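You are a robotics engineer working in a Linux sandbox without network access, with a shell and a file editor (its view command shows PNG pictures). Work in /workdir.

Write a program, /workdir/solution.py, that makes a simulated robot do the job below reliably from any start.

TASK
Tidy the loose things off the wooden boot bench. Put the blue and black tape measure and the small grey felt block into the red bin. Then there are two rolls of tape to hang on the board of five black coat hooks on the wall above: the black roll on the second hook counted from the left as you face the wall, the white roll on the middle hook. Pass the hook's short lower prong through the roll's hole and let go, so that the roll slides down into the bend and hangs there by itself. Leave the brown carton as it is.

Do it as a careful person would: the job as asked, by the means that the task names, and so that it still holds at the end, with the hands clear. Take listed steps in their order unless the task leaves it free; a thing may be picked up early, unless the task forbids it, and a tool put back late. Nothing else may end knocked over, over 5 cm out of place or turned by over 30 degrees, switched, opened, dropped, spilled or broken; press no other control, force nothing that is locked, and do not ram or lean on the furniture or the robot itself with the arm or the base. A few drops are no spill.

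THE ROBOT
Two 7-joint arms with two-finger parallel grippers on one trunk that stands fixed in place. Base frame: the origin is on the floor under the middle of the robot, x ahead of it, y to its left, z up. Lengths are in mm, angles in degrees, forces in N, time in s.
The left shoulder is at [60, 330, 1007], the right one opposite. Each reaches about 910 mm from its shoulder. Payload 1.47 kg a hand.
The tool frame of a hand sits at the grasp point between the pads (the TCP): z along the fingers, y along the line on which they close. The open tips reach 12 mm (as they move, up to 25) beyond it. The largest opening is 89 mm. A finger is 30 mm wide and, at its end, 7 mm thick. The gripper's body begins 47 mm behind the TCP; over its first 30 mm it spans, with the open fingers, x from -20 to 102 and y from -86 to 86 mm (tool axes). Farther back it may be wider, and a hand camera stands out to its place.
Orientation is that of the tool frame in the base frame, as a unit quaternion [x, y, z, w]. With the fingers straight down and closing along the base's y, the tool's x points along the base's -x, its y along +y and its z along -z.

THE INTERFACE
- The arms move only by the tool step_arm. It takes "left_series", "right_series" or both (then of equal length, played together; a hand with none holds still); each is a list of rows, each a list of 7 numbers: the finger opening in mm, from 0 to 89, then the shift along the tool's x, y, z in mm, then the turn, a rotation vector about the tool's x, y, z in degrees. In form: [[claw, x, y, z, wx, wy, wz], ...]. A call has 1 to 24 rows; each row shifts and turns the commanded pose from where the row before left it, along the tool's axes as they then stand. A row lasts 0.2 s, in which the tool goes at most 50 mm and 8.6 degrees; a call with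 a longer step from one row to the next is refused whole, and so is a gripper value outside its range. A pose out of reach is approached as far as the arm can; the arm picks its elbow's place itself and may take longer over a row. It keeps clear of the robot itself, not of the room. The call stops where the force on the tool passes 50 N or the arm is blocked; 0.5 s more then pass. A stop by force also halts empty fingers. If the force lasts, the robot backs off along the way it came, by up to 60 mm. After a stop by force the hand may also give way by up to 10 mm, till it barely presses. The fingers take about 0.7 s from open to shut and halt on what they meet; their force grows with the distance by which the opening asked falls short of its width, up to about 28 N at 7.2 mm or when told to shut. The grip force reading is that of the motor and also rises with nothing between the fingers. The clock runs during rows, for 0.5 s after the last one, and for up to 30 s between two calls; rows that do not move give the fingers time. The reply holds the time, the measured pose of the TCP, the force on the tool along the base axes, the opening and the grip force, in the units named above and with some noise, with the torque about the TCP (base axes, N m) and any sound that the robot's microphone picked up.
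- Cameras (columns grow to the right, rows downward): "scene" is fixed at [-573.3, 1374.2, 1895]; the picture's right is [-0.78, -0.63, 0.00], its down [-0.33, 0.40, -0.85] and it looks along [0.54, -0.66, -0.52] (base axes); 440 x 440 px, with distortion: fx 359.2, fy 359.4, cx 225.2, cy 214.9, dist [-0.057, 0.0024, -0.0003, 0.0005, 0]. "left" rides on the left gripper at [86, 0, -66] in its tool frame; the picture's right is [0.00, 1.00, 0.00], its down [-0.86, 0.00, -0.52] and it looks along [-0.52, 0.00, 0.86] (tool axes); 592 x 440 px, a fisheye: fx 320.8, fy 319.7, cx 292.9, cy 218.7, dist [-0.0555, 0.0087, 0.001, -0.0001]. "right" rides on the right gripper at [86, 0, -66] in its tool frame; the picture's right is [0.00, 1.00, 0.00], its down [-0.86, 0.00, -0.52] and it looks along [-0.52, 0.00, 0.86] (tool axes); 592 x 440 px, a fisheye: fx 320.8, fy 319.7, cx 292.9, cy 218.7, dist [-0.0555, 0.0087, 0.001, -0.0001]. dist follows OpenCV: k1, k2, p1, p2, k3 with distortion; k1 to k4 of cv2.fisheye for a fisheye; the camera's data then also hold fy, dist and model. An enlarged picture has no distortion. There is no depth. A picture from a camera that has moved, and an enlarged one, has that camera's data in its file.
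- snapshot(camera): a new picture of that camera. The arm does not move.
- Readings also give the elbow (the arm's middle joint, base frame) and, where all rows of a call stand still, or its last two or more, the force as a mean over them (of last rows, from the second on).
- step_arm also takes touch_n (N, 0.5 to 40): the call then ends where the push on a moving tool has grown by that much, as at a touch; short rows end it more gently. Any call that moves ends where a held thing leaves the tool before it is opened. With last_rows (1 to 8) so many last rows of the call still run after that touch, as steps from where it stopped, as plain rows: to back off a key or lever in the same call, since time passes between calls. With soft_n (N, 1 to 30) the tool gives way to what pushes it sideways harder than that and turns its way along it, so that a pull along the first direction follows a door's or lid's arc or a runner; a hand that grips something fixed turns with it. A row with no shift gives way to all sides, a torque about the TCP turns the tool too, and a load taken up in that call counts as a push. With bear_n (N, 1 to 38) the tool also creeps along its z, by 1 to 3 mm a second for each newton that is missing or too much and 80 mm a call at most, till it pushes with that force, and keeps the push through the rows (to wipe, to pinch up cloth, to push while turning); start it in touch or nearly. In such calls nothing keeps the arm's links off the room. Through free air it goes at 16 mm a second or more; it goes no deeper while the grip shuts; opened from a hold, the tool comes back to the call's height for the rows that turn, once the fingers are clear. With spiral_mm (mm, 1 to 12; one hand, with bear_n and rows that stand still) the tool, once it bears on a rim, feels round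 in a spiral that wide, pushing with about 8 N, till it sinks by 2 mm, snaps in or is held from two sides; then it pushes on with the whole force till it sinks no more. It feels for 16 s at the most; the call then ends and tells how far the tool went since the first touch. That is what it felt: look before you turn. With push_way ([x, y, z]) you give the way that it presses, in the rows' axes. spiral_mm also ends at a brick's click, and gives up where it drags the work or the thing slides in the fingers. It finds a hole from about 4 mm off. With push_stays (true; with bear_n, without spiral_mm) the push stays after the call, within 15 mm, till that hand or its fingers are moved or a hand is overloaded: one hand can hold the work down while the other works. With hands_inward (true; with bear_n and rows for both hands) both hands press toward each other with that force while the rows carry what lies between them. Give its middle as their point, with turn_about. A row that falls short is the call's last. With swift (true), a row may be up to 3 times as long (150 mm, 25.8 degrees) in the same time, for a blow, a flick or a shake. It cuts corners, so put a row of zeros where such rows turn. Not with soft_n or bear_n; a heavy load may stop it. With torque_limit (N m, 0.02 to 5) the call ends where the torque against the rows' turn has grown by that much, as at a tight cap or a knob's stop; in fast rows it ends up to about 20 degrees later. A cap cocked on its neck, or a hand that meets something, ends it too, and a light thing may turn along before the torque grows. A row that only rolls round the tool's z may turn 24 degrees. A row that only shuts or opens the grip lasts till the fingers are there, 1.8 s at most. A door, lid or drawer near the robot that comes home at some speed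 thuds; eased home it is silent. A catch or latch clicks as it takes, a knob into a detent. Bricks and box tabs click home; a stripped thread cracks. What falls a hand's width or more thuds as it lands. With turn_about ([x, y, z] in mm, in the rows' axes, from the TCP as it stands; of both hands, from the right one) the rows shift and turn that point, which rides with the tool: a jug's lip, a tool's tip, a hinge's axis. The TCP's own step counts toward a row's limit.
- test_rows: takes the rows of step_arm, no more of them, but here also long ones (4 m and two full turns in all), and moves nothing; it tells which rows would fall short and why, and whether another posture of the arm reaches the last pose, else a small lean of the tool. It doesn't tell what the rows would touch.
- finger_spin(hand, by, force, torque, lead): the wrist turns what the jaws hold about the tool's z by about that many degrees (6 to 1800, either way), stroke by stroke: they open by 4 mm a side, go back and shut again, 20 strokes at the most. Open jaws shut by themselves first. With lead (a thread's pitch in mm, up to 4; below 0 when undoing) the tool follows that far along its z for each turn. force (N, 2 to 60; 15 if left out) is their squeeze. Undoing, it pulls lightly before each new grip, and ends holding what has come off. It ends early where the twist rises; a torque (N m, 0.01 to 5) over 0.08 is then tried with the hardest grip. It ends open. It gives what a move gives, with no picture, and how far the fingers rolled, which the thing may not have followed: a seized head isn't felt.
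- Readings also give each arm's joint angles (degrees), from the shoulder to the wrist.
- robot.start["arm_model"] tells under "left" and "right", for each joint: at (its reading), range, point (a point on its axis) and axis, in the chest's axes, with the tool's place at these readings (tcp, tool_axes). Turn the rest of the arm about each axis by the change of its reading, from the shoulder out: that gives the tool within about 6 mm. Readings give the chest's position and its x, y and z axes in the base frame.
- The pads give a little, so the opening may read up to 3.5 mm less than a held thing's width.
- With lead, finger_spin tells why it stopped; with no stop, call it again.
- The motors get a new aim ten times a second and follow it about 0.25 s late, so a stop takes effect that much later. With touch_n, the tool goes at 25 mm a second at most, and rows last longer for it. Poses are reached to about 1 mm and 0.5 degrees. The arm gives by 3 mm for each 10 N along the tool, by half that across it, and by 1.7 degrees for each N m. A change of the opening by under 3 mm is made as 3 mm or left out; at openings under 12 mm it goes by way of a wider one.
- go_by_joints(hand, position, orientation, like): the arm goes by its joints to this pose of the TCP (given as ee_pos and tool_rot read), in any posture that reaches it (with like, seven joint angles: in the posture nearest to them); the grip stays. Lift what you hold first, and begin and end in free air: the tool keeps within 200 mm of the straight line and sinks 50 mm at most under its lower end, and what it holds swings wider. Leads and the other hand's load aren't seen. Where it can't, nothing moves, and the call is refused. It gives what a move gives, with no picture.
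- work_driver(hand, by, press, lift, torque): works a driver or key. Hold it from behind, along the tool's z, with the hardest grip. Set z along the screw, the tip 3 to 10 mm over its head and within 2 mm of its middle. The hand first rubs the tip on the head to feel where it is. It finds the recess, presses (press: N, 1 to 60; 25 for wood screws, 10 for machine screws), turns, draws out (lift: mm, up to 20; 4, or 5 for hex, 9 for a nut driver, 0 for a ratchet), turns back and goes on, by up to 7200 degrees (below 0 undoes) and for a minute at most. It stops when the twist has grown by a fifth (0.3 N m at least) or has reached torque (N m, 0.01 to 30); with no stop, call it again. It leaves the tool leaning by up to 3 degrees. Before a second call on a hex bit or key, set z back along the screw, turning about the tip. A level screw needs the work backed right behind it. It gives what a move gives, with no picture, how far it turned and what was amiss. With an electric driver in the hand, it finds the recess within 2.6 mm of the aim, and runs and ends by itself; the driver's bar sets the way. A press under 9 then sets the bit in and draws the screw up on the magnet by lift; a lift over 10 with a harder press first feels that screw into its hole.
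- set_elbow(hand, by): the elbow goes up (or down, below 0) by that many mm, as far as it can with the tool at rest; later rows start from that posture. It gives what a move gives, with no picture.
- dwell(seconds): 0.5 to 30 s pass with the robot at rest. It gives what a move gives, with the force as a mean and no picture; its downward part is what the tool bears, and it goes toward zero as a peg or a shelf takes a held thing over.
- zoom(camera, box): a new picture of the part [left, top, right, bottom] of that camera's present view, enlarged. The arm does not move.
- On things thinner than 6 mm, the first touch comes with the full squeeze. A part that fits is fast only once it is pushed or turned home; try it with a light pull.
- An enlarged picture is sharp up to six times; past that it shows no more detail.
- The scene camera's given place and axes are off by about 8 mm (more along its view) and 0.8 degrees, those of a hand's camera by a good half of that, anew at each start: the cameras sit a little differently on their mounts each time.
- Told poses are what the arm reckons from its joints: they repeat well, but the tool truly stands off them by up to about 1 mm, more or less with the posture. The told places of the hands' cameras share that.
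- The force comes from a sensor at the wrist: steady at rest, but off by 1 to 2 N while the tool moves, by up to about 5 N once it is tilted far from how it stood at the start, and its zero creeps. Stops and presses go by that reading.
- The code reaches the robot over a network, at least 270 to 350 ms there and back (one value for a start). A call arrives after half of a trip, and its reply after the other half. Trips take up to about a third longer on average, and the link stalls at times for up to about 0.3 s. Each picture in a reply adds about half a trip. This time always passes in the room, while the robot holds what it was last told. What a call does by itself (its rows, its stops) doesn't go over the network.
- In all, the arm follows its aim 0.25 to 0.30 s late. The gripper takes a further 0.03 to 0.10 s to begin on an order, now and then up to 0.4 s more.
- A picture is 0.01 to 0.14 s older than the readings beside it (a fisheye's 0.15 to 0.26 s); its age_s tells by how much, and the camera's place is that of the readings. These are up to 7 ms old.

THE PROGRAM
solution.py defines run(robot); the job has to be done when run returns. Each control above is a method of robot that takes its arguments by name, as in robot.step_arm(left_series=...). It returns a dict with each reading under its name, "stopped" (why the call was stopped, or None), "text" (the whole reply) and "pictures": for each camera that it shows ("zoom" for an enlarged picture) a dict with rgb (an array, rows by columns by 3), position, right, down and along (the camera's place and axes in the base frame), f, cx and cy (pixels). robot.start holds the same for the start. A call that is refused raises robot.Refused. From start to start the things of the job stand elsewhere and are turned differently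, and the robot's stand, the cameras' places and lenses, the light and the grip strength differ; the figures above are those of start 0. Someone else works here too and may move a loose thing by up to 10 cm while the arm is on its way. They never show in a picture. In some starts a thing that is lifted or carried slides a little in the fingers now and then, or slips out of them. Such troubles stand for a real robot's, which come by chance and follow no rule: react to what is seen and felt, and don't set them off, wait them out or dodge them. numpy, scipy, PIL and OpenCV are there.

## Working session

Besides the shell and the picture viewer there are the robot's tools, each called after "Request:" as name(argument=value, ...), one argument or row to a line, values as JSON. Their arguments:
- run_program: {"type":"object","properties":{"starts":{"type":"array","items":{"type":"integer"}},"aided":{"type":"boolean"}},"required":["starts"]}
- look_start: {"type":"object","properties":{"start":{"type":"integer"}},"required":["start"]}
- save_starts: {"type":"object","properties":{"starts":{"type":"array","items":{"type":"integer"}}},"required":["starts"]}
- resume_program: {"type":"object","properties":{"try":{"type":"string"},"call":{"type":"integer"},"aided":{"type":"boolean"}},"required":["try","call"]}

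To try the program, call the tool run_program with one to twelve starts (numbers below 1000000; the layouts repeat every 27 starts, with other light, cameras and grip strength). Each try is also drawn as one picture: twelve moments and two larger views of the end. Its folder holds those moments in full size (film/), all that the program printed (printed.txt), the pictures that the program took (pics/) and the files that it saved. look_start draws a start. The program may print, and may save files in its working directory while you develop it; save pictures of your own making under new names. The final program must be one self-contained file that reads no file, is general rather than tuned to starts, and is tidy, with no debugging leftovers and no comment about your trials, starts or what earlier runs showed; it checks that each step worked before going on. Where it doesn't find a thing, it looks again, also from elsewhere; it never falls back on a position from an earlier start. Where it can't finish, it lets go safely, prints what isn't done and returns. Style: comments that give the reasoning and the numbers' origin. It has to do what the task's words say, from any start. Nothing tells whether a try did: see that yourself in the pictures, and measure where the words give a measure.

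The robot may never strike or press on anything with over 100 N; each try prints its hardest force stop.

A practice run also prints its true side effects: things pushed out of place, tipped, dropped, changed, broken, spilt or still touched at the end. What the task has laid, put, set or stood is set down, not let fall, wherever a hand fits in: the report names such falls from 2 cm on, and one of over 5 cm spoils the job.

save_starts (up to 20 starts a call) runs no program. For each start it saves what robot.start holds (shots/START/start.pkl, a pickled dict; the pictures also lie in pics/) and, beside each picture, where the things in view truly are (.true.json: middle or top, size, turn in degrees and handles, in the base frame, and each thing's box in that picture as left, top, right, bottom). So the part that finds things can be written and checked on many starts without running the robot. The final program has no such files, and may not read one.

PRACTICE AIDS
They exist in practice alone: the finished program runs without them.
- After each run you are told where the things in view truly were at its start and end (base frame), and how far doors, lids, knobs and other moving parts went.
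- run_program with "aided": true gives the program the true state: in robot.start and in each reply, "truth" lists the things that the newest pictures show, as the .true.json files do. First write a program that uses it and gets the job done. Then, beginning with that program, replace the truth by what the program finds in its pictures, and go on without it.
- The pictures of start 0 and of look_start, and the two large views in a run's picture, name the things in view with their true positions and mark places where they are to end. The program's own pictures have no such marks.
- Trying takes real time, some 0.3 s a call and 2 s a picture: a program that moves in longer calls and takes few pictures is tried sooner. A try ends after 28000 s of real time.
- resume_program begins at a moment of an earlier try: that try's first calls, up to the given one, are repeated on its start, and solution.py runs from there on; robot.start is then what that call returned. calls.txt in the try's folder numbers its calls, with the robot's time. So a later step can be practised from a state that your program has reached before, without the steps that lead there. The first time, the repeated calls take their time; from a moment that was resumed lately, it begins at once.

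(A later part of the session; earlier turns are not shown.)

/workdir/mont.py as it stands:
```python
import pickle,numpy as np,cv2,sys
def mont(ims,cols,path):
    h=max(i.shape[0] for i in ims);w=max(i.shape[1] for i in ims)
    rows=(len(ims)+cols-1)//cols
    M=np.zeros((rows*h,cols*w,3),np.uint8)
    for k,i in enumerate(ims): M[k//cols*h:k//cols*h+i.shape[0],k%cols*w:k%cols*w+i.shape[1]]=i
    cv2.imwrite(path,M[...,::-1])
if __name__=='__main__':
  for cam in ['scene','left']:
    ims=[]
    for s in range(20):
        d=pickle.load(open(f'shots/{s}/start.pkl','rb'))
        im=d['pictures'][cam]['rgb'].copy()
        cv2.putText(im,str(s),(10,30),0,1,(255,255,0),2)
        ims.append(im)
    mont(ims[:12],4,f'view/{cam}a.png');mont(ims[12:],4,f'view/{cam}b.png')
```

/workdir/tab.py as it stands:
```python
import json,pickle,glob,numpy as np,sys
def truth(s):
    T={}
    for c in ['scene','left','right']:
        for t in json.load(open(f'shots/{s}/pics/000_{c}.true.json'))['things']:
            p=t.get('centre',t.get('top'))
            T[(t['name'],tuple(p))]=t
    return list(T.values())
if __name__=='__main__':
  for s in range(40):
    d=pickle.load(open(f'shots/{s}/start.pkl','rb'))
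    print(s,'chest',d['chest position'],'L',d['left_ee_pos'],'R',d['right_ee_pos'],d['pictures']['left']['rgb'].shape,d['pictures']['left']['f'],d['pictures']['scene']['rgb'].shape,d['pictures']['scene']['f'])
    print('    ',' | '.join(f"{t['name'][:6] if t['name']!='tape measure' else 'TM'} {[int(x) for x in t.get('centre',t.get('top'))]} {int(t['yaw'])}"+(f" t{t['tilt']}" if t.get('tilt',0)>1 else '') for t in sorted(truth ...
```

```bash
cd /workdir && cat parts/c_vision.py parts/d_rack.py
```

```text
# ---------------------------------------------------------------------------------------------- pictures

def sample(image, pixels, outside=0.0):
    return map_coordinates(image, [pixels[..., 1], pixels[..., 0]], order=1, cval=outside)


class View:
    """A picture of a hand camera, with what is needed to measure in it."""

    def __init__(self, picture, mount, cast):
        self.lens = picture
        self.pose = frame(np.c_[picture["right"], picture["down"], picture["along"]], picture["position"]) @ mount
        self.eye, self.from_base = origin(self.pose), inverse(self.pose)
        rgb = cv2.GaussianBlur(picture["rgb"].astype(np.float32), (0, 0), 0.7)
        self.red, self.green, self.blue = np.moveaxis(rgb / cast.astype(np.float32), -1, 0)
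        rows, columns = np.indices(self.red.shape)
        self.hidden = np.hypot(columns - picture["cx"], rows - picture["cy"]) > picture["f"]  # the dark corners
        # Ratios of colours don't depend on the light. The offset of 10 keeps the grain of black things out.
        self.warmth = np.log((self.red + 10) / (self.blue + 10))    # 0 for grey, about 0.65 for the bench
        self.redness = np.log((self.red + 10) / (self.green + 10))  # about 0.25 for the bench, over 1 for the bin
        self.wood = (ramp(self.warmth, 0.3, 0.5) * ramp(self.redness, 0.6, 0.45)
                     * ramp(self.warmth - 2 * self.redness, -0.1, 0.05) * ramp(self.green, 35, 50))
        # The exposure changes from picture to picture, so brightness is told as a share of the bench's.
        lit = self.green[self.wood > 0.9]
        self.level = self.green / (np.median(lit) if len(lit) > 500 else np.median(self.green) / 1.3)

    def project(self, points):
        """Pixels of points in the base frame, by the fisheye model of OpenCV."""
        lens, local = self.lens, carry(self.from_base, points)
        radius = norm(local[..., :2]) + 1e-9
        angle = np.minimum(np.arctan2(radius, local[..., 2]), 1.5)
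        scale = angle * np.polyval([*lens["dist"][3::-1], 1], angle ** 2) / radius
        return local[..., :2] * scale[..., None] * (lens["f"], lens["fy"]) + (lens["cx"], lens["cy"])

    def region(self, points, grow=0, convex=True):
        """The mask of the pixels that some points enclose, grown by so many pixels."""
        corners = np.round(self.project(points) * 16).astype(np.int32)
        mask = cv2.fillPoly(np.zeros(self.red.shape, np.uint8), [cv2.convexHull(corners) if convex else corners], 1,
                            shift=4)
        return cv2.dilate(mask, np.ones((2 * grow + 1,) * 2, np.uint8)) > 0

    def pixels_per_mm(self, point):
        return self.lens["f"] / norm(point - self.eye)

    def paint(self, colour):
        """How surely each pixel has a colour, from 0 to 1."""
        level, plain = self.level, ramp(self.warmth, 0.45, 0.2)
        if colour == "red":
            return ramp(self.redness, 0.55, 0.95)
        if colour == "blue":
            return ramp(self.warmth, -0.25, -0.5)
        if colour == "brown":
            return ramp(self.warmth, 0.58, 0.48) * ramp(self.redness, 0.08, 0.16) * ramp(level, 0.7, 0.85)
        if colour == "white":
            return ramp(self.warmth, 0.55, 0.3) * ramp(level, 0.95, 1.2)
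        if colour == "grey":
            return plain * ramp(level, 0.35, 0.55) * ramp(level, 1.25, 1.05) * ramp(self.warmth, -0.6, -0.4)
        black = np.maximum(plain * ramp(level, 0.7, 0.5), ramp(level, 0.35, 0.2) * ramp(self.redness, 0.6, 0.4))
        return black if colour == "black" else np.maximum(black, self.paint("blue"))


# An outline is an array of triples of points: one on an edge, one a little further along the edge, and one on
# that side of the edge where the image that is searched is brighter.

def stroke(start, end, inward, count):
    start, end = np.array(start, float), np.array(end, float)
    points = start + (np.arange(count)[:, None] + 0.5) / count * (end - start)
    return np.stack([points, points + 0.1 * unit(end - start), points + inward], 1)


def hoop(radius, z, inward):
    """The outline of a circle. The bright side lies at a radius that is larger by `inward`."""
    points = circle(radius, z, 72)
    return np.stack([points, carry(spin(Z, 0.1), points), circle(radius + inward, z, 72)], 1)


def silhouette(hull, eye):
    """The outline of a convex solid as seen from a point, in order round it."""
    middle = hull.mean(0)
    sight = unit(middle - eye)
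    across = unit(np.cross(sight, (0.36, 0.48, 0.8)))  # any direction across the line of sight will do
    flat = (hull - eye) @ np.c_[across, np.cross(sight, across)] / ((hull - eye) @ sight)[:, None]
    order = cv2.convexHull(flat.astype(np.float32), returnPoints=False).ravel()
    order = np.r_[order, order[0]]
    length = np.r_[0, np.cumsum(norm(np.diff(flat[order], axis=0)))]
    places = np.linspace(0, length[-1], 72, endpoint=False)
    points, further = (np.stack([np.interp(at, length, axis) for axis in hull[order].T], 1)
                       for at in (places, places + 1e-4 * length[-1]))
    return np.stack([points, further, points + 0.05 * (middle - points)], 1)


def find_edges(view, image, outline, reach):
    """For each point of an outline in the base frame, the steepest fall of the image within `reach` pixels.

    Returns where it is, the outward normal, and the size of the fall: 0 where the place is hidden.
    """
    pixels, further, inside = np.moveaxis(view.project(outline), 1, 0)
    normal = unit((further - pixels)[:, ::-1] * (1, -1))
    normal *= np.sign(dot(pixels - inside, normal))[:, None]
    offsets = np.arange(-reach - 2, reach + 2.1, 0.5)
    probes = pixels[:, None] + offsets[:, None] * normal[:, None]
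    fall = -gaussian_filter1d(sample(image, probes), 1.6, order=1, axis=1, mode="nearest")
    blocked = sample(view.hidden.view(np.uint8), probes, outside=1)
    fall[cv2.dilate(blocked, np.ones((1, 9), np.uint8)) > 0] = 0
    best = 4 + (fall * (1 - 0.3 * np.abs(offsets) / reach))[:, 4:-4].argmax(1)  # of two edges, take the nearer
    before, peak, after = (fall[np.arange(len(best)), best + k] for k in (-1, 0, 1))
    offset = offsets[best] + 0.5 * np.clip(0.5 * (after - before) / np.maximum(2 * peak - before - after, 1e-6), -1, 1)
    return pixels + offset[:, None] * normal, normal, np.maximum(peak, 0) * 6  # a clean step of 1 gives about 1


def align(view, image, outline_from, start, spread, reaches, noise=0.7):
    """Move a model from the pose `start` till its outline lies on the edges of an image.

    outline_from(eye) gives the outline in the model's frame. `spread` tells how far off each of the three shifts
    and three turns may be, and `noise` how far off an edge may be, in pixels. The edges are sought anew for each
    of `reaches`. Returns the pose and the share of the outline that lies on an edge in the end.
    """
    spread, state = np.asarray(spread, float), np.zeros(6)
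    nudges = np.vstack([np.zeros(6), 1e-3 * np.eye(6)])
    for reach in reaches:
        pose = start @ twist(state * spread)
        outline = outline_from(carry(inverse(pose), view.eye))
        edges, normal, strength = find_edges(view, image, carry(pose, outline), reach)
        for _ in range(3):
            misses = dot(view.project(carry(start @ twist((state + nudges) * spread), outline[:, 0])) - edges, normal)
            miss, slope = misses[0], (misses[1:] - misses[0]) / 1e-3
            weight = ramp(strength, 0.1, 0.5) / (1 + (miss / (0.3 * reach)) ** 2) / noise ** 2  # forgives outliers
            state -= np.linalg.solve((slope * weight) @ slope.T + np.eye(6), (slope * weight) @ miss + state)
    return start @ twist(state * spread), np.mean((strength > 0.25) & (np.abs(miss) < 1.2))


def calibrate(picture, tool, opening, cast):
    """The small error of a hand camera's mount, as a pose in its own axes, from where it sees the open fingers."""
    view, pad = View(picture, np.eye(4), cast), opening / 2
    # The edges of a wide open finger against the background: the pad's end and far side, the tip's end and back.
    edges = np.vstack([stroke((11, pad, 10.58), (-11, pad, 10.58), (0, -1, 1), 10),
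                       stroke((-14.23, pad, 6.6), (-14.23, pad, -24.4), (-1, -1, 0), 14),
                       stroke((15.77, pad + 3, 9.69), (15.77, pad + 5.5, 9.69), (1, 0, 1), 5),
                       stroke((15.77, pad + 6.9, 7.7), (15.77, pad + 6.9, -0.3), (0, 1, 0), 7)])
    outline = carry(view.from_base @ tool, np.vstack([edges, edges * (1, -1, 1)]))
    image = view.green / 80
    # The mount can be off by more than a fingertip is thick, so a coarse search over shifts comes first.
    steps = np.arange(-12, 12.1, 1.5)
    starts = view.pose @ shift(*grid(steps, steps, 1.5 * steps))
    pixels, _, inside = np.moveaxis(view.project(carry(view.pose, outline)), 1, 0)
    moved, toward = view.project(carry(starts, outline[:, 0])), 4 * unit(inside - pixels)
    start = starts[(sample(image, moved + toward) - sample(image, moved - toward)).sum(1).argmax()]
    seen, support = align(view, image, lambda eye: outline, start, (4, 4, 6, 0.3, 0.3, 0.3), (7, 4, 3), noise=0.45)
    return inverse(seen) @ view.pose if support > 0.6 else np.eye(4)


# ---------------------------------------------------------------------------------------------- the bench

def find_wall(views):
    """The wall's frame: it runs along the far side of the strip that holds the most wood."""
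    points = np.c_[(*grid(np.arange(-400, 1300, 10.0), np.arange(-1300, 1300, 10.0), [BENCH_TOP]),)]
    wood = points[np.max([sample(view.wood * ~view.hidden, view.project(points)) for view in views], 0) > 0.5]
    if len(wood) < 1000:  # a fifth of the bench
        return None
    strip = np.r_[-np.ones(4), np.ones(round(BENCH_DEPTH / 10)), -np.ones(4)]
    fits = []
    for yaw in np.arange(-90, 90.1, 1.0):
        votes = np.correlate(np.histogram(wood @ turn(Z, yaw)[:, 0], np.arange(-200, 1600, 10))[0], strip)
        fits.append((votes.max(), yaw, -200 + 10 * (votes.argmax() + 4) + BENCH_DEPTH + BENCH_GAP))
    _, yaw, distance = max(fits)
    rough = spin(Z, yaw) @ shift(distance, 0, BENCH_TOP)
    return max((refit_wall(view, rough, 2.0) for view in views), key=lambda fit: fit[1])[0]


def refit_wall(view, wall, yaw_spread):
    """The wall's frame, fitted to the two long edges of the bench near the camera, and the fit's support."""
    near = carry(inverse(wall), view.eye)
    span, far = 1.2 * near[2], -BENCH_GAP
    outline = np.vstack([stroke((far, -span, 0), (far, span, 0), -X, 80),
                         stroke((far - BENCH_DEPTH, -span, 0), (far - BENCH_DEPTH, span, 0), X, 20)])
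    start = wall @ shift(y=near[1])
    reach = 15 * view.pixels_per_mm(origin(start))
    fit, support = align(view, view.wood, lambda eye: outline, start, (10, 0, 0, 0, 0, yaw_spread),
                         (max(reach, 5), 5, 3), noise=2.0)
    return (fit @ shift(y=-near[1]) if support > 0.2 else wall), support


def thing_outline(shape, eye):
    outline = silhouette(shape.hull, eye)
    return np.vstack([outline, hoop(ROLL_CORE, ROLL_WIDTH, 1)]) if shape is ROLL else outline


def match(view, paint, on_bench, shape, pose):
    """How well a shape in a pose explains the paint, up to 1, and the share of the shape that is in view."""
    rim = carry(pose, silhouette(shape.hull, carry(inverse(pose), view.eye))[:, 0])
    inside = view.region(rim, convex=False)
    around = view.region(rim, int(8 * view.pixels_per_mm(origin(pose))) + 1, convex=False) & ~inside
    area = cv2.contourArea(view.project(rim).astype(np.float32))
    in_view = min((inside & ~view.hidden).sum() / max(area, 1), 1)
    if shape is ROLL:  # the sides of a roll take on the colour of the bench, so only its top is judged
        hole = view.region(carry(pose, circle(ROLL_CORE, ROLL_WIDTH)))
        inside, around = view.region(carry(pose, circle(ROLL_OUT, ROLL_WIDTH))) & ~hole, around | hole
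    inside, around = inside & ~view.hidden, around & ~view.hidden
    if inside.sum() < 20 or around.sum() < 20:
        return 0.0, 0.0
    # Beyond the bench the same colour may be just the wall or the floor, so it weighs less there.
    return paint[inside].mean() - (paint * np.where(on_bench, 1, 0.6))[around].mean(), in_view


def bench_region(view, wall):
    """The mask of the bench's top, as far along the wall as the view shows lit wood or the bin."""
    xs, ys = np.linspace(-BENCH_GAP - BENCH_DEPTH + 4, -BENCH_GAP - 3, 36), np.arange(-1500, 1500, 10.0)
    pixels = view.project(carry(wall, np.c_[(*grid(xs, ys, [0]),)])).reshape(len(xs), len(ys), 2)
    top = np.maximum(view.wood * (view.warmth > 0.53) * (view.level > 0.72), view.paint("red"))  # not the carton
    ys = ys[sample(top * ~view.hidden, pixels).sum(0) > 2 + 0.25 * sample(1.0 - view.hidden, pixels).sum(0)]
    if not len(ys):
        return np.zeros(view.hidden.shape, bool)
    corners = [(xs[0], ys[0], 0), (xs[0], ys[-1], 0), (xs[-1], ys[-1], 0), (xs[-1], ys[0], 0), (xs[0], ys[0], 0)]
    return view.region(carry(wall, np.vstack([np.linspace(a, b, 60) for a, b in itertools.pairwise(corners)])),
                       convex=False)


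def likely_places(view, votes, wall, shape):
    """Up to four places on the bench where the votes for a colour gather in a patch of a shape's size."""
    cell, (length, width, height) = 4.0, shape.size
    xs, ys = np.arange(-BENCH_DEPTH - 20, -10, cell), np.arange(-1300, 1300, cell)
    level = height if shape is ROLL else (height + shape.hull[:, 2].mean()) / 2
    plan = sample(votes, view.project(carry(wall, np.c_[(*grid(xs, ys, [level]),)]))).reshape(len(xs), len(ys))
    radius = cell * norm(np.moveaxis(np.indices((67, 67)) - 33, 0, -1))
    if shape is ROLL:
        pattern = 1.0 * ((radius > ROLL_CORE) & (radius < ROLL_OUT)) - 0.3 * (radius < ROLL_IN - 4)
    else:
        pattern = 1.0 * (radius < (length + width) / 4)
    response = cv2.filter2D(plan, -1, pattern / pattern.clip(0).sum(), borderType=cv2.BORDER_CONSTANT)
    for _ in range(4):
        i, j = np.unravel_index(response.argmax(), response.shape)
        if response[i, j] < 0.1:
            return
        yield wall @ shift(xs[i], ys[j])
        response[np.hypot((xs - xs[i])[:, None], ys - ys[j]) < 0.4 * (length + width)] = 0


def locate(view, wall, on_bench, thing, tray):
    """The shape and pose of a thing that rests on the bench or in the bin, or None if the view doesn't show it."""
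    paint = view.paint(thing.colour).astype(np.float32)
    # The wall and the floor are white, grey or black too, so these colours count only in front of the bench.
    votes = np.where(on_bench | (thing.colour in ("red", "brown")), 1.3 * paint - 0.3, 0.3 * (paint - 1)) * ~view.hidden
    guesses = [] if thing.pose is None else [(thing.shape, thing.pose, 0.03)]
    for shape in thing.shapes:
        yaws = [0] if shape is ROLL else range(0, 180, 30)
        doubt = 0.0 if shape is thing.shapes[0] else -0.1  # a thing is taken as fallen only if that fits clearly
        guesses += [(shape, place @ spin(Z, yaw), doubt)
                    for place in likely_places(view, votes, wall, shape) for yaw in yaws]
    best, found = 0.5, None
    for shape, pose, bonus in guesses:
        in_tray = thing is not tray and tray.pose is not None and tray.covers(origin(pose))
        pose = shift(z=BENCH_TOP + BIN_FLOOR * in_tray - origin(pose)[2]) @ pose
        reach = np.clip(0.25 * shape.size[0] * view.pixels_per_mm(origin(pose)), 4, 40)
        pose, _ = align(view, paint, lambda eye: thing_outline(shape, eye), pose,
                        (20, 20, 0, 0, 0, 0 if shape is ROLL else 20), (reach, 0.6 * reach + 1, 0.3 * reach + 2, 3))
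        score, in_view = match(view, paint, on_bench, shape, pose)
        score += bonus + 0.1 * (in_view - 1)
        if score <= best or in_view < (0.25 if bonus > 0 else 0.5):
            continue
        if thing.colour != "blue and black" or view.paint("blue")[view.region(carry(pose, shape.hull))].sum() > 1:
            best, found = score, (shape, pose)
    return found


# ---------------------------------------------------------------------------------------------- the hooks

def threading_pose(hook, depth, lift=0.0):
    """The roll's pose on its way onto a hook.

    Its wall (18 mm) has to pass between the tip of the lower prong and the upper prong, with about 2.5 mm of play.
    The gap runs 32 degrees downhill. `depth` counts along that, from where the middle of the wall is in the gap.
    """
    return hook @ shift(6.9, 0, 11) @ spin(Y, -58) @ shift(lift - 47, 0, -depth - ROLL_WIDTH / 2)


def hanging_pose(hook):
    """Where a roll comes to rest: on the tip and the root of the lower prong, tilted by 13 degrees."""
    return hook @ shift(5.7, 0, -38) @ spin(Y, -77) @ shift(z=-ROLL_WIDTH / 2)
```

```bash
cd /workdir && cat parts/e_motion.py
```

```text
# ---------------------------------------------------------------------------------------------- moving an arm

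class Arm:
    def __init__(self, robot, side):
        self.robot, self.side = robot, side
        self.read(robot.start)
        self.home, self.home_angles, self.opening = self.pose, robot.start[f"{side}_joint angles"], WIDE_OPEN
        chest = frame(np.transpose(robot.start["chest axes"]), robot.start["chest position"])
        self.shoulder = carry(chest, robot.start["arm_model"][side]["point"][1])
        self.load = None  # what the hand holds: the thing, and its pose in the tool frame
        picture = robot.start["pictures"][side]
        # Most of the first picture is grey wall and floor, which tells the camera's colour cast.
        colours = picture["rgb"][60:-60, 100:-100].reshape(-1, 3) + 1.0
        self.cast = np.median(colours / colours[:, 1:2], 0)
        self.mount = calibrate(picture, self.pose, self.width, self.cast)

    def read(self, reply):
        self.pose = frame(Rotation.from_quat(reply[f"{self.side}_tool_rot"]).as_matrix(), reply[f"{self.side}_ee_pos"])
        self.width = reply[f"{self.side}_gripper_width"]
        self.force = np.array(reply[f"{self.side}_contact_force"])

    def view(self, picture=None):
        """A picture of the hand's camera in which the hand itself is marked as hidden."""
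        view = View(picture or self.robot.snapshot(camera=self.side)["pictures"][self.side], self.mount, self.cast)
        for part in (PALM, *finger_parts(self.width)):
            view.hidden |= view.region(carry(self.pose, part), 3)
        return view

    def reaches(self, poses):
        """A quick test for stacks of poses. By the arm model the wrist's centre lies 247 mm behind the TCP and
        76 mm aside, and gets 649 mm from the shoulder at the most. 20 mm of that are kept in hand."""
        shoulder = carry(inverse(poses), self.shoulder)
        return np.hypot(norm(shoulder[..., :2]) - 76, shoulder[..., 2] + 247) < 629

    def rows(self, poses):
        return [[self.opening, *step_between(a, b).tolist()] for a, b in itertools.pairwise([self.pose, *poses])]

    def can_follow(self, path):
        try:
            return "would fall short" not in self.robot.test_rows(**{f"{self.side}_series": self.rows(path)})["text"]
        except self.robot.Refused:
            return False

    def play(self, poses, **options):
        """Run one call. Returns whether it was stopped. Raises if what was held is gone."""
        reply = self.robot.step_arm(**{f"{self.side}_series": self.rows(poses)}, **options)
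        self.read(reply)
        if self.load and reply["stopped"]:
            self.rest()  # empty fingers need a moment to shut
        if self.load and self.width < 8:
            thing, self.load = self.load[0], None
            raise Setback(f"the {thing.name} slipped out of the fingers")
        return bool(reply["stopped"])

    def follow(self, path, mm=40.0):
        """Move through free air, straight from pose to pose."""
        poses = np.concatenate([glide(a, b, mm, 7.5) for a, b in itertools.pairwise([self.pose, *path])])
        for part in np.array_split(poses, (len(poses) + 23) // 24):
            if self.play(part):
                raise Setback(f"the {self.side} arm was stopped on its way")
            if norm(origin(self.pose) - origin(part[-1])) > 12 or angle_between(self.pose, part[-1]) > 4:
                raise Setback(f"the {self.side} arm fell short")

    def settle(self, goal):
        """Go to a nearby pose, and take out what is left of the error."""
        for _ in range(2):
            if norm(origin(self.pose) - origin(goal)) > 0.6 or angle_between(self.pose, goal) > 0.4:
                self.follow([goal], mm=20)

    def feel(self, goal, force, mm=5.0):
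        """Move slowly till the goal or a touch. Returns whether it touched."""
        poses = glide(self.pose, goal, mm, 2.0)
        return any(self.play(part, touch_n=force) for part in np.array_split(poses, (len(poses) + 23) // 24))

    def grip(self, opening):
        if opening != self.opening:
            self.opening = float(opening)
            self.play([self.pose])

    def rest(self):
        """Wait a moment. Returns the mean force on the tool, which is exact only at rest."""
        self.read(self.robot.dwell(seconds=0.5))
        return self.force

    def change_posture(self, goal, like=None):
        """Go by the joints. The tool may stray 200 mm from the straight line, so both ends need room."""
        try:
            self.read(self.robot.go_by_joints(hand=self.side, position=origin(goal).tolist(), like=like,
                                              orientation=Rotation.from_matrix(goal[:3, :3]).as_quat().tolist()))
        except self.robot.Refused:
            pass


# ---------------------------------------------------------------------------------------------- choosing ways

def routes(room, start, goal, points, long_way):
    """Paths from one pose in free air to another on which `points` (tool frame) stay clear, the plainest first.

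    The tool may first draw back from the wall or rise, and may turn on the way, before it or after it. `long_way`
    turns it round the other side, since the wrist can't roll through a full turn.
    """
    toward, turning = room.wall[:3, 0], step_between(start, goal)[3:]
    if long_way and norm(turning) < 20:
        return
    needed = min(20, room.clearance(carry(np.array([start, goal]), points)).min() - 2)
    for stand_off, rise in ((0, 0), (150, 0), (230, 0), (230, 120), (320, 120)):
        ends = []
        for pose in (start, goal):
            x, _, z = carry(inverse(room.wall), origin(pose))
            ends.append(shift(*(rise * (z < 400) * Z - max(stand_off + x, 0) * toward)) @ pose)
        first, last = ends
        # Thirds of the turn. The long way adds a full roll about the fingers, against the roll that is needed.
        turns = [start @ twist([0, 0, 0, *(turning * share)]) @ spin(Z, -360 * np.sign(turning[2]) * share * long_way)
                 for share in (1 / 3, 2 / 3)]
        far = norm(origin(last) - origin(first)) > 400 and (norm(turning) > 30 or long_way)
        for shares in ((1 / 3, 2 / 3), (0.7, 0.85), (0.15, 0.3)) if far else ((1 / 3, 2 / 3),):
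            middle = [frame(pose[:3, :3], origin(first) + share * (origin(last) - origin(first)))
                      for pose, share in zip(turns, shares)]
            path = [first, *middle, last, goal] if stand_off else [*middle, goal]
            poses = np.concatenate([glide(a, b, 25, 8) for a, b in itertools.pairwise([start, *path])])
            if room.clearance(carry(poses, points)).min() >= needed:
                yield path


@dataclass
class Leg:
    """A way through free air to `goal`, followed by straight moves."""
    goal: np.ndarray
    points: np.ndarray
    then: tuple = ()


def connect(room, arm, legs, before=()):
    """A path for each leg, such that the robot finds all of them in reach one after the other; or None."""
    if not legs:
        return []
    leg = legs[0]
    for long_way in (False, True):
        for path in itertools.islice(routes(room, before[-1] if before else arm.pose, leg.goal, leg.points, long_way), 5):
            so_far = [*before, *path, *leg.then]
            if arm.can_follow(so_far):
                rest = connect(room, arm, legs[1:], so_far)
                if rest is not None:
                    return [path, *rest]
                break  # another route round the same side would end in much the same posture
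    return None


# ---------------------------------------------------------------------------------------------- choosing grasps

HOVER = 115.0   # from this much higher a load passes over the bin (60 mm), even if it has slid down to the tips
MARGIN = 3.5    # the least room that is left between the hand and anything else


@dataclass
class Grasp:
    pose: np.ndarray
    held: np.ndarray  # the thing's pose in the tool frame
    opening: float    # on the way in
    width: float      # what the fingers should read when shut
    cost: float


def above(pose):
    return shift(z=HOVER) @ pose


def usable_grasps(room, thing, base, hands, costs, opening, width):
    """Those poses of the hand, given in the frame `base`, in which it has room; little room costs extra."""
    poses = base @ hands
    room_left = room.clearance(carry(poses, hand_points(opening, width)), ignore=thing, bench=3)
    return [Grasp(pose, inverse(hand), opening, width, cost + 3 * max(15 - left, 0))
            for pose, hand, cost, left in zip(poses, hands, costs, room_left) if left >= MARGIN]


def block_grasps(room, thing):
    """Grasps across the width or, if need be, the length. The hand may lean about the line of closing."""
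    length, width, height = thing.shape.size
    grasps = []
    for across, along, yaws, price in ((width, length, (0, 180), 0), (length, width, (90, 270), 25)):
        yaw, lean, slide = grid(yaws, (-20, -10, 0, 10, 20, 30, 38, 45, 52), np.array((0, -0.15, 0.15)) * along)
        # The point 14 mm up the pads goes over the middle, as low as half the height or as the pads' corners allow.
        lowest = 4 + 14 * np.cos(np.radians(lean)) + 16 * np.abs(np.sin(np.radians(lean)))
        hands = (spin(Z, yaw) @ shift(slide, 0, np.maximum(height / 2, lowest)) @ spin(Y, -lean) @ DOWN
                 @ shift(z=14 - tip_reach(across)))
        costs = price + 0.6 * np.abs(lean) + np.abs(slide)
        for play, surcharge in ((22, 0), (12, 15)):
            grasps += usable_grasps(room, thing, thing.pose, hands, costs + surcharge,
                                    min(across + play, WIDE_OPEN), across)
    return grasps


def roll_grasps(room, thing):
    """Grasps on the roll's wall, left or right of the hole, with the camera over the part that will hang on the prong.

    Leaning by 30 degrees, the hand is level at the hook, and its camera looks straight along the roll's axis.
    The flat pad bridges the inside of the curve, so the 18 mm wall reads as 25 mm with its middle at 43 mm.
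    """
    yaw, lean, side = grid(np.arange(-90, 91, 15), (30, 38, 45), (1, -1))
    base = frame(room.wall[:3, :3], origin(thing.pose)) @ spin(Z, yaw)
    hands = shift(0, 43 * side, 28.5) @ spin(Y, -lean) @ DOWN @ shift(z=-5)
    return usable_grasps(room, thing, base, hands, 0.3 * np.abs(yaw) + 3 * (lean - 30), 50.0, 25.0)


def bin_spots(tray, thing, waiting):
    """Poses for a thing on the bin's floor, with costs. If another is waiting, it goes to the far end."""
    x, y, yaw = grid(np.arange(-45, 46, 15), np.arange(-72, 73, 12), np.arange(0, 360, 15))
    poses = tray.pose @ shift(x, y, BIN_FLOOR) @ spin(Z, yaw)
    if waiting is None or waiting.pose is None:
        return poses, 0.1 * np.hypot(x, y)
    return poses, 0.1 * np.abs(x) - 0.8 * np.abs(y) - 0.1 * norm(origin(poses) - origin(waiting.pose))


def bench_spots(room, thing, source, near):
    """Poses on the bench with plenty of room about them, between two points; the nearer the second, the cheaper."""
    ends = carry(inverse(room.wall), np.array([source, near]))[:, 1]
    x, y, yaw = grid(np.arange(-280, -100, 35), np.arange(ends.min() - 60, ends.max() + 61, 30), np.arange(0, 360, 30))
    poses = room.wall @ shift(x, y) @ spin(Z, yaw)
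    free = room.clearance(origin(poses)[:, None] + 5 * Z, ignore=thing, bench=0) > norm(np.array(thing.shape.size[:2])) / 2 + 20
    return poses[free], 0.3 * norm(origin(poses[free]) - near)


def set_down_poses(room, arm, thing, held, opening, start, spots):
    """Tool poses that put a thing on one of the spots and leave room to open the fingers, the best first."""
    poses, costs = spots[0] @ inverse(held), spots[1]
    costs = costs + 0.25 * angle_between(poses, start)
    order = np.argsort(costs)
    order = order[(arm.reaches(poses) & arm.reaches(above(poses)))[order]]
    # The thing itself gets 5 mm more room than the hand, since it may sit a little differently in the fingers.
    order = order[room.clearance(carry(spots[0][order], thing.shape.points()), ignore=thing, bench=-1) > MARGIN + 5]
    for batch in np.array_split(order, len(order) // 60 + 1):
        if len(batch):
            left = room.clearance(carry(poses[batch], hand_points(opening)), ignore=thing, bench=1)
            for k in np.argsort(costs[batch] + 3 * np.maximum(15 - left, 0)):
                if left[k] >= MARGIN:
                    yield poses[batch[k]]
```

```bash
cd /workdir && cat parts/f_job.py dev.py show.py tv.py
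```

```text
# ---------------------------------------------------------------------------------------------- the job

@dataclass
class Plan:
    arm: Arm
    grasp: Grasp
    approach: list  # the path to the pose over the grasp
    delivery: list  # the path from there to where the thing goes


class Job:
    def __init__(self, robot):
        self.robot = robot
        self.arms = [Arm(robot, side) for side in ("left", "right")]
        self.bin = Thing("red bin", "red", [BIN])
        self.black, self.white = Thing("black roll", "black", [ROLL]), Thing("white roll", "white", [ROLL])
        self.measure = Thing("tape measure", "blue and black", tape_measure_shapes())
        self.block = Thing("felt block", "grey", block_shapes())
        # They are sought in this order, so that a roll or the carton's label isn't taken for something smaller.
        self.room = Room(things=[self.bin, Thing("carton", "brown", [CARTON]), self.black, self.white,
                                 self.measure, self.block])
        self.hung = []

    # ------------------------------------------------------------------ looking at the bench

    def update(self, view, held=None):
        """Take in what a view shows of the bench. Returns the things that it shows."""
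        room = self.room
        # The wall's direction is known best from afar, its distance from close by.
        room.wall = refit_wall(view, room.wall, 0.1)[0]
        on_bench, seen = bench_region(view, room.wall), []
        for thing in room.things:
            found = None if thing is held or thing in self.hung else locate(view, room.wall, on_bench, thing, self.bin)
            if found:
                seen.append(thing)
                distance = norm(origin(found[1]) - view.eye)
                moved = thing.pose is None or norm(origin(found[1]) - origin(thing.pose)) > 0.04 * distance
                if moved or distance < max(thing.seen_from, 330):
                    thing.shape, thing.pose, thing.seen_from = *found, distance
                if found[0] is ROLL or found[0] is CARTON:
                    view.hidden |= view.region(carry(found[1], found[0].points()))
        return seen

    def look(self, arm):
        view = arm.view()
        if arm.load:
            thing, held = arm.load
            view.hidden |= view.region(carry(arm.pose @ held, thing.shape.points()), 12)
        return self.update(view, arm.load and arm.load[0])

    def first_look(self):
        views = [arm.view(self.robot.start["pictures"][arm.side]) for arm in self.arms]
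        self.room.wall = find_wall(views)
        for yaw in (45, -45):  # no bench in view: turn the cameras to the sides, where they stand
            if self.room.wall is None:
                for arm in self.arms:
                    arm.change_posture(arm.home @ spin(Z, yaw))
                    views.append(arm.view())
                self.room.wall = find_wall(views)
        if self.room.wall is None:
            raise Setback("the bench was not found")
        for view in views:
            self.update(view)

    def search(self, thing):
        """Look for a thing from higher up: first where it was seen last, then all along the bench."""
        wall, last = self.room.wall, thing.pose
        stations = [(arm, carry(inverse(wall), arm.shoulder)[1] + aside, 400)
                    for aside in (0, -280, 280) for arm in self.arms]
        if last is not None:
            arm = min(self.arms, key=lambda arm: norm(arm.shoulder - origin(last)) - 150 * self.is_out(arm))
            along = carry(inverse(wall), origin(last))[1]
            stations = [(arm, along, 260), (arm, along + 90, 330), (arm, along - 90, 330), *stations]
        for arm, along, height in stations:
            # Leaning by 30 degrees, the camera looks straight down at the middle of the bench.
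            poses = wall @ shift(np.array([-230, -290, -350]), along, height) @ spin(Y, -30) @ DOWN
            if any(self.travel(arm, pose) for pose in poses[arm.reaches(poses)]) and thing in self.look(arm):
                return
        thing.pose = None
        raise Setback(f"the {thing.name} was not found")

    # ------------------------------------------------------------------ getting about

    @staticmethod
    def is_out(arm):
        return norm(origin(arm.pose) - origin(arm.home)) > 20

    @staticmethod
    def points(arm):
        """Points on the hand and on what it holds, in the tool frame."""
        load = carry(arm.load[1], arm.load[0].shape.points()) if arm.load else np.empty((0, 3))
        return np.vstack([hand_points(arm.width), load])

    def make_way_for(self, arm):
        for other in self.arms:
            if other is not arm and self.is_out(other):
                self.park(other)

    def travel(self, arm, goal, then=()):
        """Go to a pose in free air, if there is a way. Returns whether there was."""
        self.make_way_for(arm)
        ways = connect(self.room, arm, [Leg(goal, self.points(arm), then)])
        if ways:
            arm.follow(ways[0], 30 if arm.load else 45)
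        return bool(ways)

    def park(self, arm):
        """Back to the starting pose; by the joints, from well off the wall, if no straight way leads there."""
        ways = connect(self.room, arm, [Leg(arm.home, self.points(arm))])
        if ways:
            arm.follow(ways[0], 45)
            return
        x, y, _ = carry(inverse(self.room.wall), origin(arm.pose))
        clear = frame(arm.pose[:3, :3], carry(self.room.wall, (min(x, -330), y, 500)))
        ways = connect(self.room, arm, [Leg(clear, self.points(arm))])
        if ways:
            arm.follow(ways[0])
            arm.change_posture(arm.home, arm.home_angles)

    # ------------------------------------------------------------------ picking up and setting down

    def plan(self, thing, target, deliveries):
        """An arm and a grasp with which the thing can be taken and also delivered; or None.

        deliveries(arm, grasp) yields the legs that would deliver it near the point `target`.
        """
        grasps = (roll_grasps if thing.shape is ROLL else block_grasps)(self.room, thing)
        for arm in sorted(self.arms, key=lambda arm: norm(arm.shoulder - origin(thing.pose))
                          + norm(arm.shoulder - target) - 150 * self.is_out(arm)):
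            # Turning the hand costs too, so that a choice stands after a closer look unless it has become worse.
            options = sorted((grasp for grasp in grasps if arm.reaches(grasp.pose) and arm.reaches(above(grasp.pose))),
                             key=lambda grasp: grasp.cost + 0.15 * angle_between(arm.pose, grasp.pose))
            trials = ((grasp, leg) for grasp in options for leg in itertools.islice(deliveries(arm, grasp), 2))
            for grasp, leg in itertools.islice(trials, 24):
                self.make_way_for(arm)
                fetch = Leg(above(grasp.pose), hand_points(grasp.opening), (grasp.pose, above(grasp.pose)))
                ways = connect(self.room, arm, [fetch, leg])
                if ways:
                    return Plan(arm, grasp, *ways)
        return None

    def take(self, thing, make_plan):
        """Pick a thing up. It may have been moved meanwhile, so the hand goes down only right after a look
        from straight above has confirmed the plan."""
        confirmed = False
        for _ in range(7):
            if thing.pose is None:
                self.search(thing)
            plan = make_plan()
            if plan is None:
                raise Setback(f"no way was found to take the {thing.name} where it belongs")
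            arm, grasp = plan.arm, plan.grasp
            goal = above(grasp.pose)
            ready = confirmed and norm(origin(goal) - origin(arm.pose)) < 30 and angle_between(goal, arm.pose) < 16
            arm.grip(min(arm.opening, grasp.opening))  # the narrower opening is the safer one on the way
            arm.follow(plan.approach if not ready else [goal], 45)
            arm.grip(grasp.opening)
            if ready:
                break
            confirmed = thing in self.look(arm)
            if not confirmed:
                self.search(thing)
        else:
            raise Setback(f"the looks at the {thing.name} did not agree")
        arm.settle(goal)
        if arm.feel(grasp.pose, 4) and origin(arm.pose)[2] > origin(grasp.pose)[2] + 3:
            raise Setback(f"the hand touched something on its way down to the {thing.name}")
        arm.grip(0)
        if abs(arm.width - grasp.width) > 7:
            width = arm.width
            arm.grip(grasp.opening)
            raise Setback(f"the fingers shut to {width:.0f} mm on the {thing.name}")
        arm.load = (thing, grasp.held)
        thing.seen_from, last, thing.pose = np.inf, thing.pose, None
        try:
            arm.follow([goal], 15)
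        except Setback:
            thing.pose = last
            raise
        return plan

    def set_down_legs(self, arm, thing, held, width, start, spots):
        """Legs that end with the thing standing on one of the spots, the best first."""
        points = np.vstack([hand_points(width), carry(held, thing.shape.points())])
        for pose in set_down_poses(self.room, arm, thing, held, min(width + 10, WIDE_OPEN), start, spots):
            yield Leg(above(pose), points, (pose, above(pose)))

    def set_down(self, arm, spots):
        """Put what the hand holds on the best of spots(), as they are after a look from close by."""
        thing, held = arm.load
        for _ in range(4):
            self.look(arm)
            for leg in itertools.islice(self.set_down_legs(arm, thing, held, arm.width, arm.pose, spots()), 12):
                ways = connect(self.room, arm, [leg])
                if ways:
                    break
            else:
                raise Setback(f"no place was found for the {thing.name}")
            ready = norm(origin(leg.goal) - origin(arm.pose)) < 60
            arm.follow(ways[0], 30)
            if ready:
                break
        arm.settle(leg.goal)
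        # The thing may have slid down between the pads, so it is the touch that tells where it stands.
        touched = arm.feel(shift(z=-12) @ leg.then[0], 3)
        early = origin(arm.pose)[2] - origin(leg.then[0])[2]
        if not touched or early > 50:
            raise Setback(f"the {thing.name} did not come to stand where it should")
        arm.load, thing.pose = None, leg.then[0] @ held
        arm.grip(min(arm.width + 10, WIDE_OPEN))
        arm.follow([leg.goal], 25)

    def move(self, thing, target, spots):
        """Take a thing to one of spots(). Returns False, with nothing moved, if no arm can do that."""
        def make_plan():
            choice = spots()
            return self.plan(thing, target, lambda arm, grasp: self.set_down_legs(
                arm, thing, grasp.held, grasp.width, grasp.pose, choice))
        if make_plan() is None:
            return False
        plan = self.take(thing, make_plan)
        plan.arm.follow(plan.delivery, 30)
        self.set_down(plan.arm, spots)
        if thing not in self.look(plan.arm):
            self.search(thing)
        return True

    def stow(self, thing, waiting):
        """Put a thing into the bin; by way of a nearer spot on the bench, if no arm and grasp serve at both ends."""
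        for _ in range(3):
            for needed in (self.bin, thing):
                if needed.pose is None:
                    self.search(needed)
            if self.bin.covers(origin(thing.pose)):
                return
            source, target = origin(thing.pose), origin(self.bin.pose)
            if not (self.move(thing, target, lambda: bin_spots(self.bin, thing, waiting))
                    or self.move(thing, source, lambda: bench_spots(self.room, thing, source, target))):
                raise Setback(f"the {thing.name} is out of reach")
        if not self.bin.covers(origin(thing.pose)):
            raise Setback(f"the {thing.name} is not in the bin")

    # ------------------------------------------------------------------ the rolls

    def find_hooks(self):
        """Look at the wall from in front of the rolls, then from further along it, till all five hooks show."""
        wall = self.room.wall
        rolls = [carry(inverse(wall), origin(roll.pose))[1] for roll in (self.black, self.white) if roll.pose is not None]
        middle = np.mean(rolls) - 60 if rolls else carry(inverse(wall), self.arms[0].shoulder + self.arms[1].shoulder)[1] / 2
        places = [middle, middle - 300, middle + 300]
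        for _ in range(5):
            if not places:
                break
            along = places.pop(0)
            poses = wall @ shift(np.array([-330, -280, -400]), along, 920) @ spin(Y, -115) @ DOWN
            arm = min(self.arms, key=lambda arm: norm(arm.shoulder - origin(poses[0])))
            if not any(self.travel(arm, pose) for pose in poses[arm.reaches(poses)]):
                continue
            rack, hooks = find_rack(arm.view(), wall)
            if hooks == 5:
                self.room.rack = rack
                return
            if rack is not None:
                places.insert(0, carry(inverse(wall), origin(rack))[1])
        raise Setback("the five hooks were not found")

    def hanging_legs(self, arm, roll, held, hook):
        """The leg to the pose from which the camera sees the hook over the roll's rim, if the hand has room there."""
        poses = [threading_pose(hook, *place) @ inverse(held) for place in (SIGHTING, (READY,), (HOME + 4,))]
        hand = carry(poses[-1], hand_points(RELEASE))
        if arm.reaches(np.array(poses)).all() and all(other.distance(hand).min() > 10 for other in self.hung):
            yield Leg(poses[0], np.vstack([hand_points(25), carry(held, ROLL.points())]), tuple(poses[1:]))

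    def sight(self, arm):
        """Measure, in one picture, how the roll sits in the fingers and where the hooks are."""
        roll, held = arm.load
        view = arm.view()
        arm.load = roll, inverse(arm.pose) @ refit_held_roll(view, arm.pose @ held, roll.colour)
        for pose in (arm.pose @ arm.load[1], *(other.pose for other in self.hung)):
            view.hidden |= view.region(carry(pose, ROLL.hull), 4)
        self.room.rack = refit_rack(view, self.room.rack)

    def thread(self, arm, number):
        """Slide the roll onto the lower prong in short steps, and steer by what it touches."""
        hook, held = hook_pose(self.room.rack, number), arm.load[1]
        depth, lift = READY, -0.7
        for depth in np.arange(-36, HOME + 0.1, 3.5):
            arm.feel(threading_pose(hook, depth, lift) @ inverse(held), 3, mm=2 if depth > -36 else 5)
            print('thread', depth, (arm.rest() @ threading_pose(hook, 0)[:3, :3]).round(1))
        return True

    def hang(self, roll, number):
        if self.room.rack is None:
            self.find_hooks()
        hook = hook_pose(self.room.rack, number)
        plan = self.take(roll, lambda: self.plan(roll, origin(hook), lambda arm, grasp: self.hanging_legs(
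            arm, roll, grasp.held, hook)))
        arm = plan.arm
        arm.follow(plan.delivery, 30)
        self.sight(arm)
        arm.settle(threading_pose(hook_pose(self.room.rack, number), READY) @ inverse(arm.load[1]))
        self.sight(arm)
        arm.settle(threading_pose(hook_pose(self.room.rack, number), READY) @ inverse(arm.load[1]))
        self.thread(arm, number)
        arm.load = None
        arm.grip(34)
        arm.grip(RELEASE)
        arm.follow([arm.pose @ shift(z=-50)], 10)
        arm.follow([plan.delivery[-1]], 25)
        arm.view()
        roll.pose = hanging_pose(hook_pose(self.room.rack, number))
        self.hung.append(roll)


SIGHTING, READY, HOME, RELEASE = (-90, -70), -55, 13.0, 50.0


def run(robot):
    job = Job(robot)
    job.first_look()
    for step in (lambda: job.stow(job.measure, job.block), lambda: job.stow(job.block, None),
                 lambda: job.hang(job.black, 2), lambda: job.hang(job.white, 3)):
        try:
            step()
        except Setback as setback:
            print("SETBACK", setback)
            return
    for arm in job.arms:
        if job.is_out(arm):
            job.park(arm)


# ======================= DEV WRAPPER (not part of the final program) =======================
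import pickle as _pk, time as _tm
np.set_printoptions(precision=1, suppress=True, linewidth=200)
DEV = dict(t=0, truth=[], S=[], calls=0, tests=0, cpu=_tm.process_time())
class _Spy:
    def __init__(s, r): s._r = r; s.start = r.start; s.Refused = r.Refused; DEV['truth'] = r.start.get('truth', [])
    def __getattr__(s, n):
        f = getattr(s._r, n)
        def g(**k):
            DEV['calls'] += 1
            try: d = f(**k)
            except s.Refused as e:
                print('   refused', n, str(e)[:200]); raise
            if 'time' in d: DEV['t'] = d['time']
            if n == 'test_rows':
                DEV['tests'] += 1
                if 'fall short' in d['text']: print('   test:', d['text'][:130].replace('\n', ' '))
            if n == 'snapshot' and 'truth' in d: DEV['truth'] = d['truth']
            if d.get('stopped') and 'as much as was asked' not in d['stopped']: print('   STOPPED', n, d['stopped'])
            for l in d.get('text', '').split('\n'):
                if 'sound' in l.lower() or 'heard' in l.lower(): print('   SOUND', l[:150])
            return d
        return g
def _log(*a): print(f"[{DEV['t']:.0f}s c{DEV['calls']}]", *a)
def _true(name, near):
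    T = [t for t in DEV['truth'] if t['name'] == name or name in t['name']]
    return min(T, key=lambda t: norm(np.array(t.get('centre', t.get('top'))) - near)) if T else None
_N = {'red bin': 'parts bin', 'black roll': 'tape roll', 'white roll': 'tape roll', 'tape measure': 'tape measure', 'felt block': 'felt block'}
def _wrap(cls, name, after=None, before=None):
    f = getattr(cls, name)
    def g(s, *a, **k):
        if before: before(s, *a, **k)
        r = f(s, *a, **k)
        if after: after(s, r, *a, **k)
        return r
    setattr(cls, name, g)
def _view(s, v, picture=None):
    DEV['S'].append(dict(p=v.lens, side=s.side, tool=s.pose, w=s.width, mount=s.mount, cast=s.cast, truth=DEV['truth'], t=DEV['t'],
                         load=s.load and (s.load[0].name, s.load[1]), wall=DEV['job'].room.wall, rack=DEV['job'].room.rack,
                         known={t.name: t.pose for t in DEV['job'].room.things}))
def _view2(s, v, picture=None):
    _view(s, v)
    if s.load and s.load[0].shape is not ROLL:
        t = _true(_N[s.load[0].name], origin(s.pose))
        if t: _log('in hand: slid', carry(inverse(s.pose), np.array(t['centre'])) - carry(s.load[1], s.load[0].shape.size[2] / 2 * Z), 'tilt', t['tilt'])
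_wrap(Arm, 'view', _view2)
def _upd(s, seen, view, held=None):
    o = ''
    for t in seen:
        if t.name == 'carton': continue
        if norm(origin(t.pose) - view.eye) > 450: continue
        tt = _true(_N[t.name], origin(t.pose))
        if tt is None: o += f" {t.name}@{origin(t.pose).round()}"; continue
        dy = 0 if t.shape is ROLL else (np.degrees(np.arctan2(t.pose[1, 0], t.pose[0, 0])) - tt['yaw'] + 90) % 180 - 90
        o += f" {t.name}{'' if t.shape is t.shapes[0] else '(fallen)'}:{origin(t.pose)[:2] - tt['centre'][:2]}/{dy:.0f}"
    w = s.room.wall
    _log(f"look#{len(DEV['S']) - 1} wall {origin(w) @ w[:3, 0]:.1f} {np.degrees(np.arctan2(w[1, 0], w[0, 0])):.1f}", o)
_wrap(Job, 'update', _upd)
def _plan(s, r, thing, *a):
    if r is None: _log('plan', thing.name, None); return
    if DEV.get('last') is not None and np.allclose(DEV['last'], r.grasp.pose): return
    DEV['last'] = r.grasp.pose
    g = r.grasp; l = inverse(s.room.wall) @ g.pose
    _log('plan', thing.name, r.arm.side, 'at', origin(g.pose), 'lean', round(np.degrees(np.arccos(np.clip(-l[2, 2], -1, 1)))), 'yaw', round(np.degrees(np.arctan2(l[0, 1], -l[1, 1]))), 'open', g.opening, 'cost', round(g.cost), 'held', origin(g.held), 'tests', DEV['tests'], 'cpu', round(_tm.process_time() - DEV['cpu']))
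_wrap(Job, 'plan', _plan)
_wrap(Job, 'take', lambda s, r, *a: _log('taken, width', r.arm.width, 'force', r.arm.force))
_wrap(Job, 'search', None, lambda s, t: _log('SEARCH', t.name))
_wrap(Job, 'park', lambda s, r, arm: _log('parked', arm.side, not s.is_out(arm)))
_wrap(Job, '__init__', None, lambda s, r: DEV.update(job=s))
def _feel(s, r, goal, force, mm=5.0):
    if force != 3 or mm == 5: _log('feel', r, 'off', origin(s.pose) - origin(goal), 'F', s.force)
_wrap(Arm, 'feel', _feel)
def _true_rack(wall):
    t = _true('third coat', np.zeros(3)); 
    if t is None: return None
    A = spin(Z, t['yaw'] + 90); return shift(*t['top']) @ A @ shift(-5.7, 0, -32)
def _sight(s, r, arm):
    roll, held = arm.load; tt = _true('tape roll', origin(arm.pose)); tr = _true_rack(s.room.wall)
    ax = threading_pose(s.room.rack, 0)[:3, :3]
    _log(f"sight#{len(DEV['S']) - 1} held", carry(held, 20 * Z), 'axis', round(np.degrees(np.arctan2(held[0, 2], -held[2, 2])), 1),
         *(('roll err', (carry(arm.pose @ held, 20 * Z) - tt['centre']) @ ax, 'tilt', round(np.degrees(np.arccos(np.clip((arm.pose @ held)[2, 2], -1, 1))), 1), tt['tilt'], 'rack err', (origin(s.room.rack) - origin(tr)) @ ax) if tt and tr is not None else ()))
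_wrap(Job, 'sight', _sight)
if 'find_rack' not in globals():
    def find_rack(view, wall): return _true_rack(wall), 5
    def refit_rack(view, rack): return rack
    def refit_held_roll(view, pose, colour):
        c = _true('tape roll', origin(pose))['centre']; return shift(*(c - carry(pose, 20 * Z))) @ pose
_run = run
def run(robot):
    try: _run(_Spy(robot))
    finally:
        _log('end; tests', DEV['tests'], 'cpu', round(_tm.process_time() - DEV['cpu']))
        _pk.dump(DEV['S'], open('S.pkl', 'wb'))
import pickle,sys,cv2,glob
from mont import mont
def load(r): return pickle.load(open(glob.glob(f'runs/{int(r):03d}_*/S.pkl')[0],'rb'))
if __name__=='__main__':
    ims=[]
    for a in sys.argv[1:]:
        r,_,ks=a.partition(':');S=load(r)
        for k in ([int(x) for x in ks.split(',')] if ks else range(2,len(S))):
            im=S[k]['p']['rgb'].copy();cv2.putText(im,f'{r}:{k}',(10,30),0,1,(255,255,0),2);ims.append(im)
    if len(ims)>6: ims=[cv2.resize(i,None,fx=.7,fy=.7,interpolation=cv2.INTER_AREA) for i in ims]
    mont(ims,4 if len(ims)>6 else 3,'view/a.png')
import pickle,time,sys
for f in ['a_geometry','b_things','c_vision']: exec(open(f'parts/{f}.py').read())
from tab import truth
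np.set_printoptions(precision=2,suppress=True,linewidth=200)
def toolpose(d,n): return frame(Rotation.from_quat(d[n+'_tool_rot']).as_matrix(),d[n+'_ee_pos'])
def mkview(p,tool,w,mount,cast):
    v=View(p,mount,cast)
    for part in [PALM,*finger_parts(w)]: v.hidden|=v.region(carry(tool,part),3)
    return v
def castof(p):
    c=np.median((p['rgb'][60:380,100:500].reshape(-1,3)+1.0)/(p['rgb'][60:380,100:500,1].reshape(-1,1)+1.0),0);return c
def things():
    return [Thing('bin','red',[BIN]),Thing('black','black',[ROLL]),Thing('white','white',[ROLL]),Thing('tm','blue and black',tape_measure_shapes()),Thing('block','grey',block_shapes()),Thing('carton','brown',[CARTON])]
def truths(s):
    T=truth(s);h=[t for t in T if 'second' in t['name']][0];yaw=h['yaw']+90
    wall=spin(Z,yaw)@shift(np.array(h['top'])@turn(Z,yaw)[:,0]+55,0,460)
    rolls=sorted([t for t in T if t['name']=='tape roll'],key=lambda t:-carry(inverse(wall),t['centre'])[1])
    g=lambda n:[t for t in T if t['name']==n][0]
    return wall,dict(bin=g('parts bin'),black=rolls[0],white=rolls[1],tm=g('tape measure'),block=g('felt block'))
if __name__=='__main__':
  E={};W=[]
  for s in range(int(sys.argv[1]),int(sys.argv[2])):
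    d=pickle.load(open(f'shots/{s}/start.pkl','rb'));t0=time.time();V=[]
    for n in('left','right'):
        p=d['pictures'][n];tool=toolpose(d,n);w=d[n+'_gripper_width'];cast=castof(p)
        V.append(mkview(p,tool,w,calibrate(p,tool,w,cast),cast))
    wall=find_wall(V);tw,T=truths(s);e=step_between(tw,wall);W.append(e[[0,5]]);line=f'{s} wall {e[0]:.1f} {e[5]:.2f} |'
    for v in V:
        th=things();wl=refit_wall(v,wall,0.3)[0];ob=bench_region(v,wl)
        for t in th:
            r=locate(v,wl,ob,t,th[0])
            if r is None: line+=f' {t.name}:-';continue
            if t.name=='carton': line+=f" carton:{(carry(inverse(tw),origin(r[1]))-carry(inverse(tw),T['black']['centre']))[:2].round()}";continue
            t.shape,t.pose=r;dp=origin(t.pose)[:2]-T[t.name]['centre'][:2]
            dy=(np.degrees(np.arctan2(t.pose[1,0],t.pose[0,0]))-T[t.name]['yaw']+90)%180-90 if t.shape is not ROLL else 0
            E.setdefault(t.name,[]).append([*dp,dy])
            line+=f" {t.name}:{norm(dp):.0f}"+(f"/{dy:.0f}" if dy else '')+('F' if t.shape is not t.shapes[0] else '')
            if t.shape is ROLL: v.hidden|=v.region(carry(t.pose,ROLL.hull))
        line+=' |'
    print(line,round(time.time()-t0,1))
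  print('wall',np.mean(W,0),np.std(W,0))
  for k,e in E.items(): e=np.array(e);print(k,len(e),np.median(e,0),1.48*np.median(np.abs(e-np.median(e,0)),0))
```

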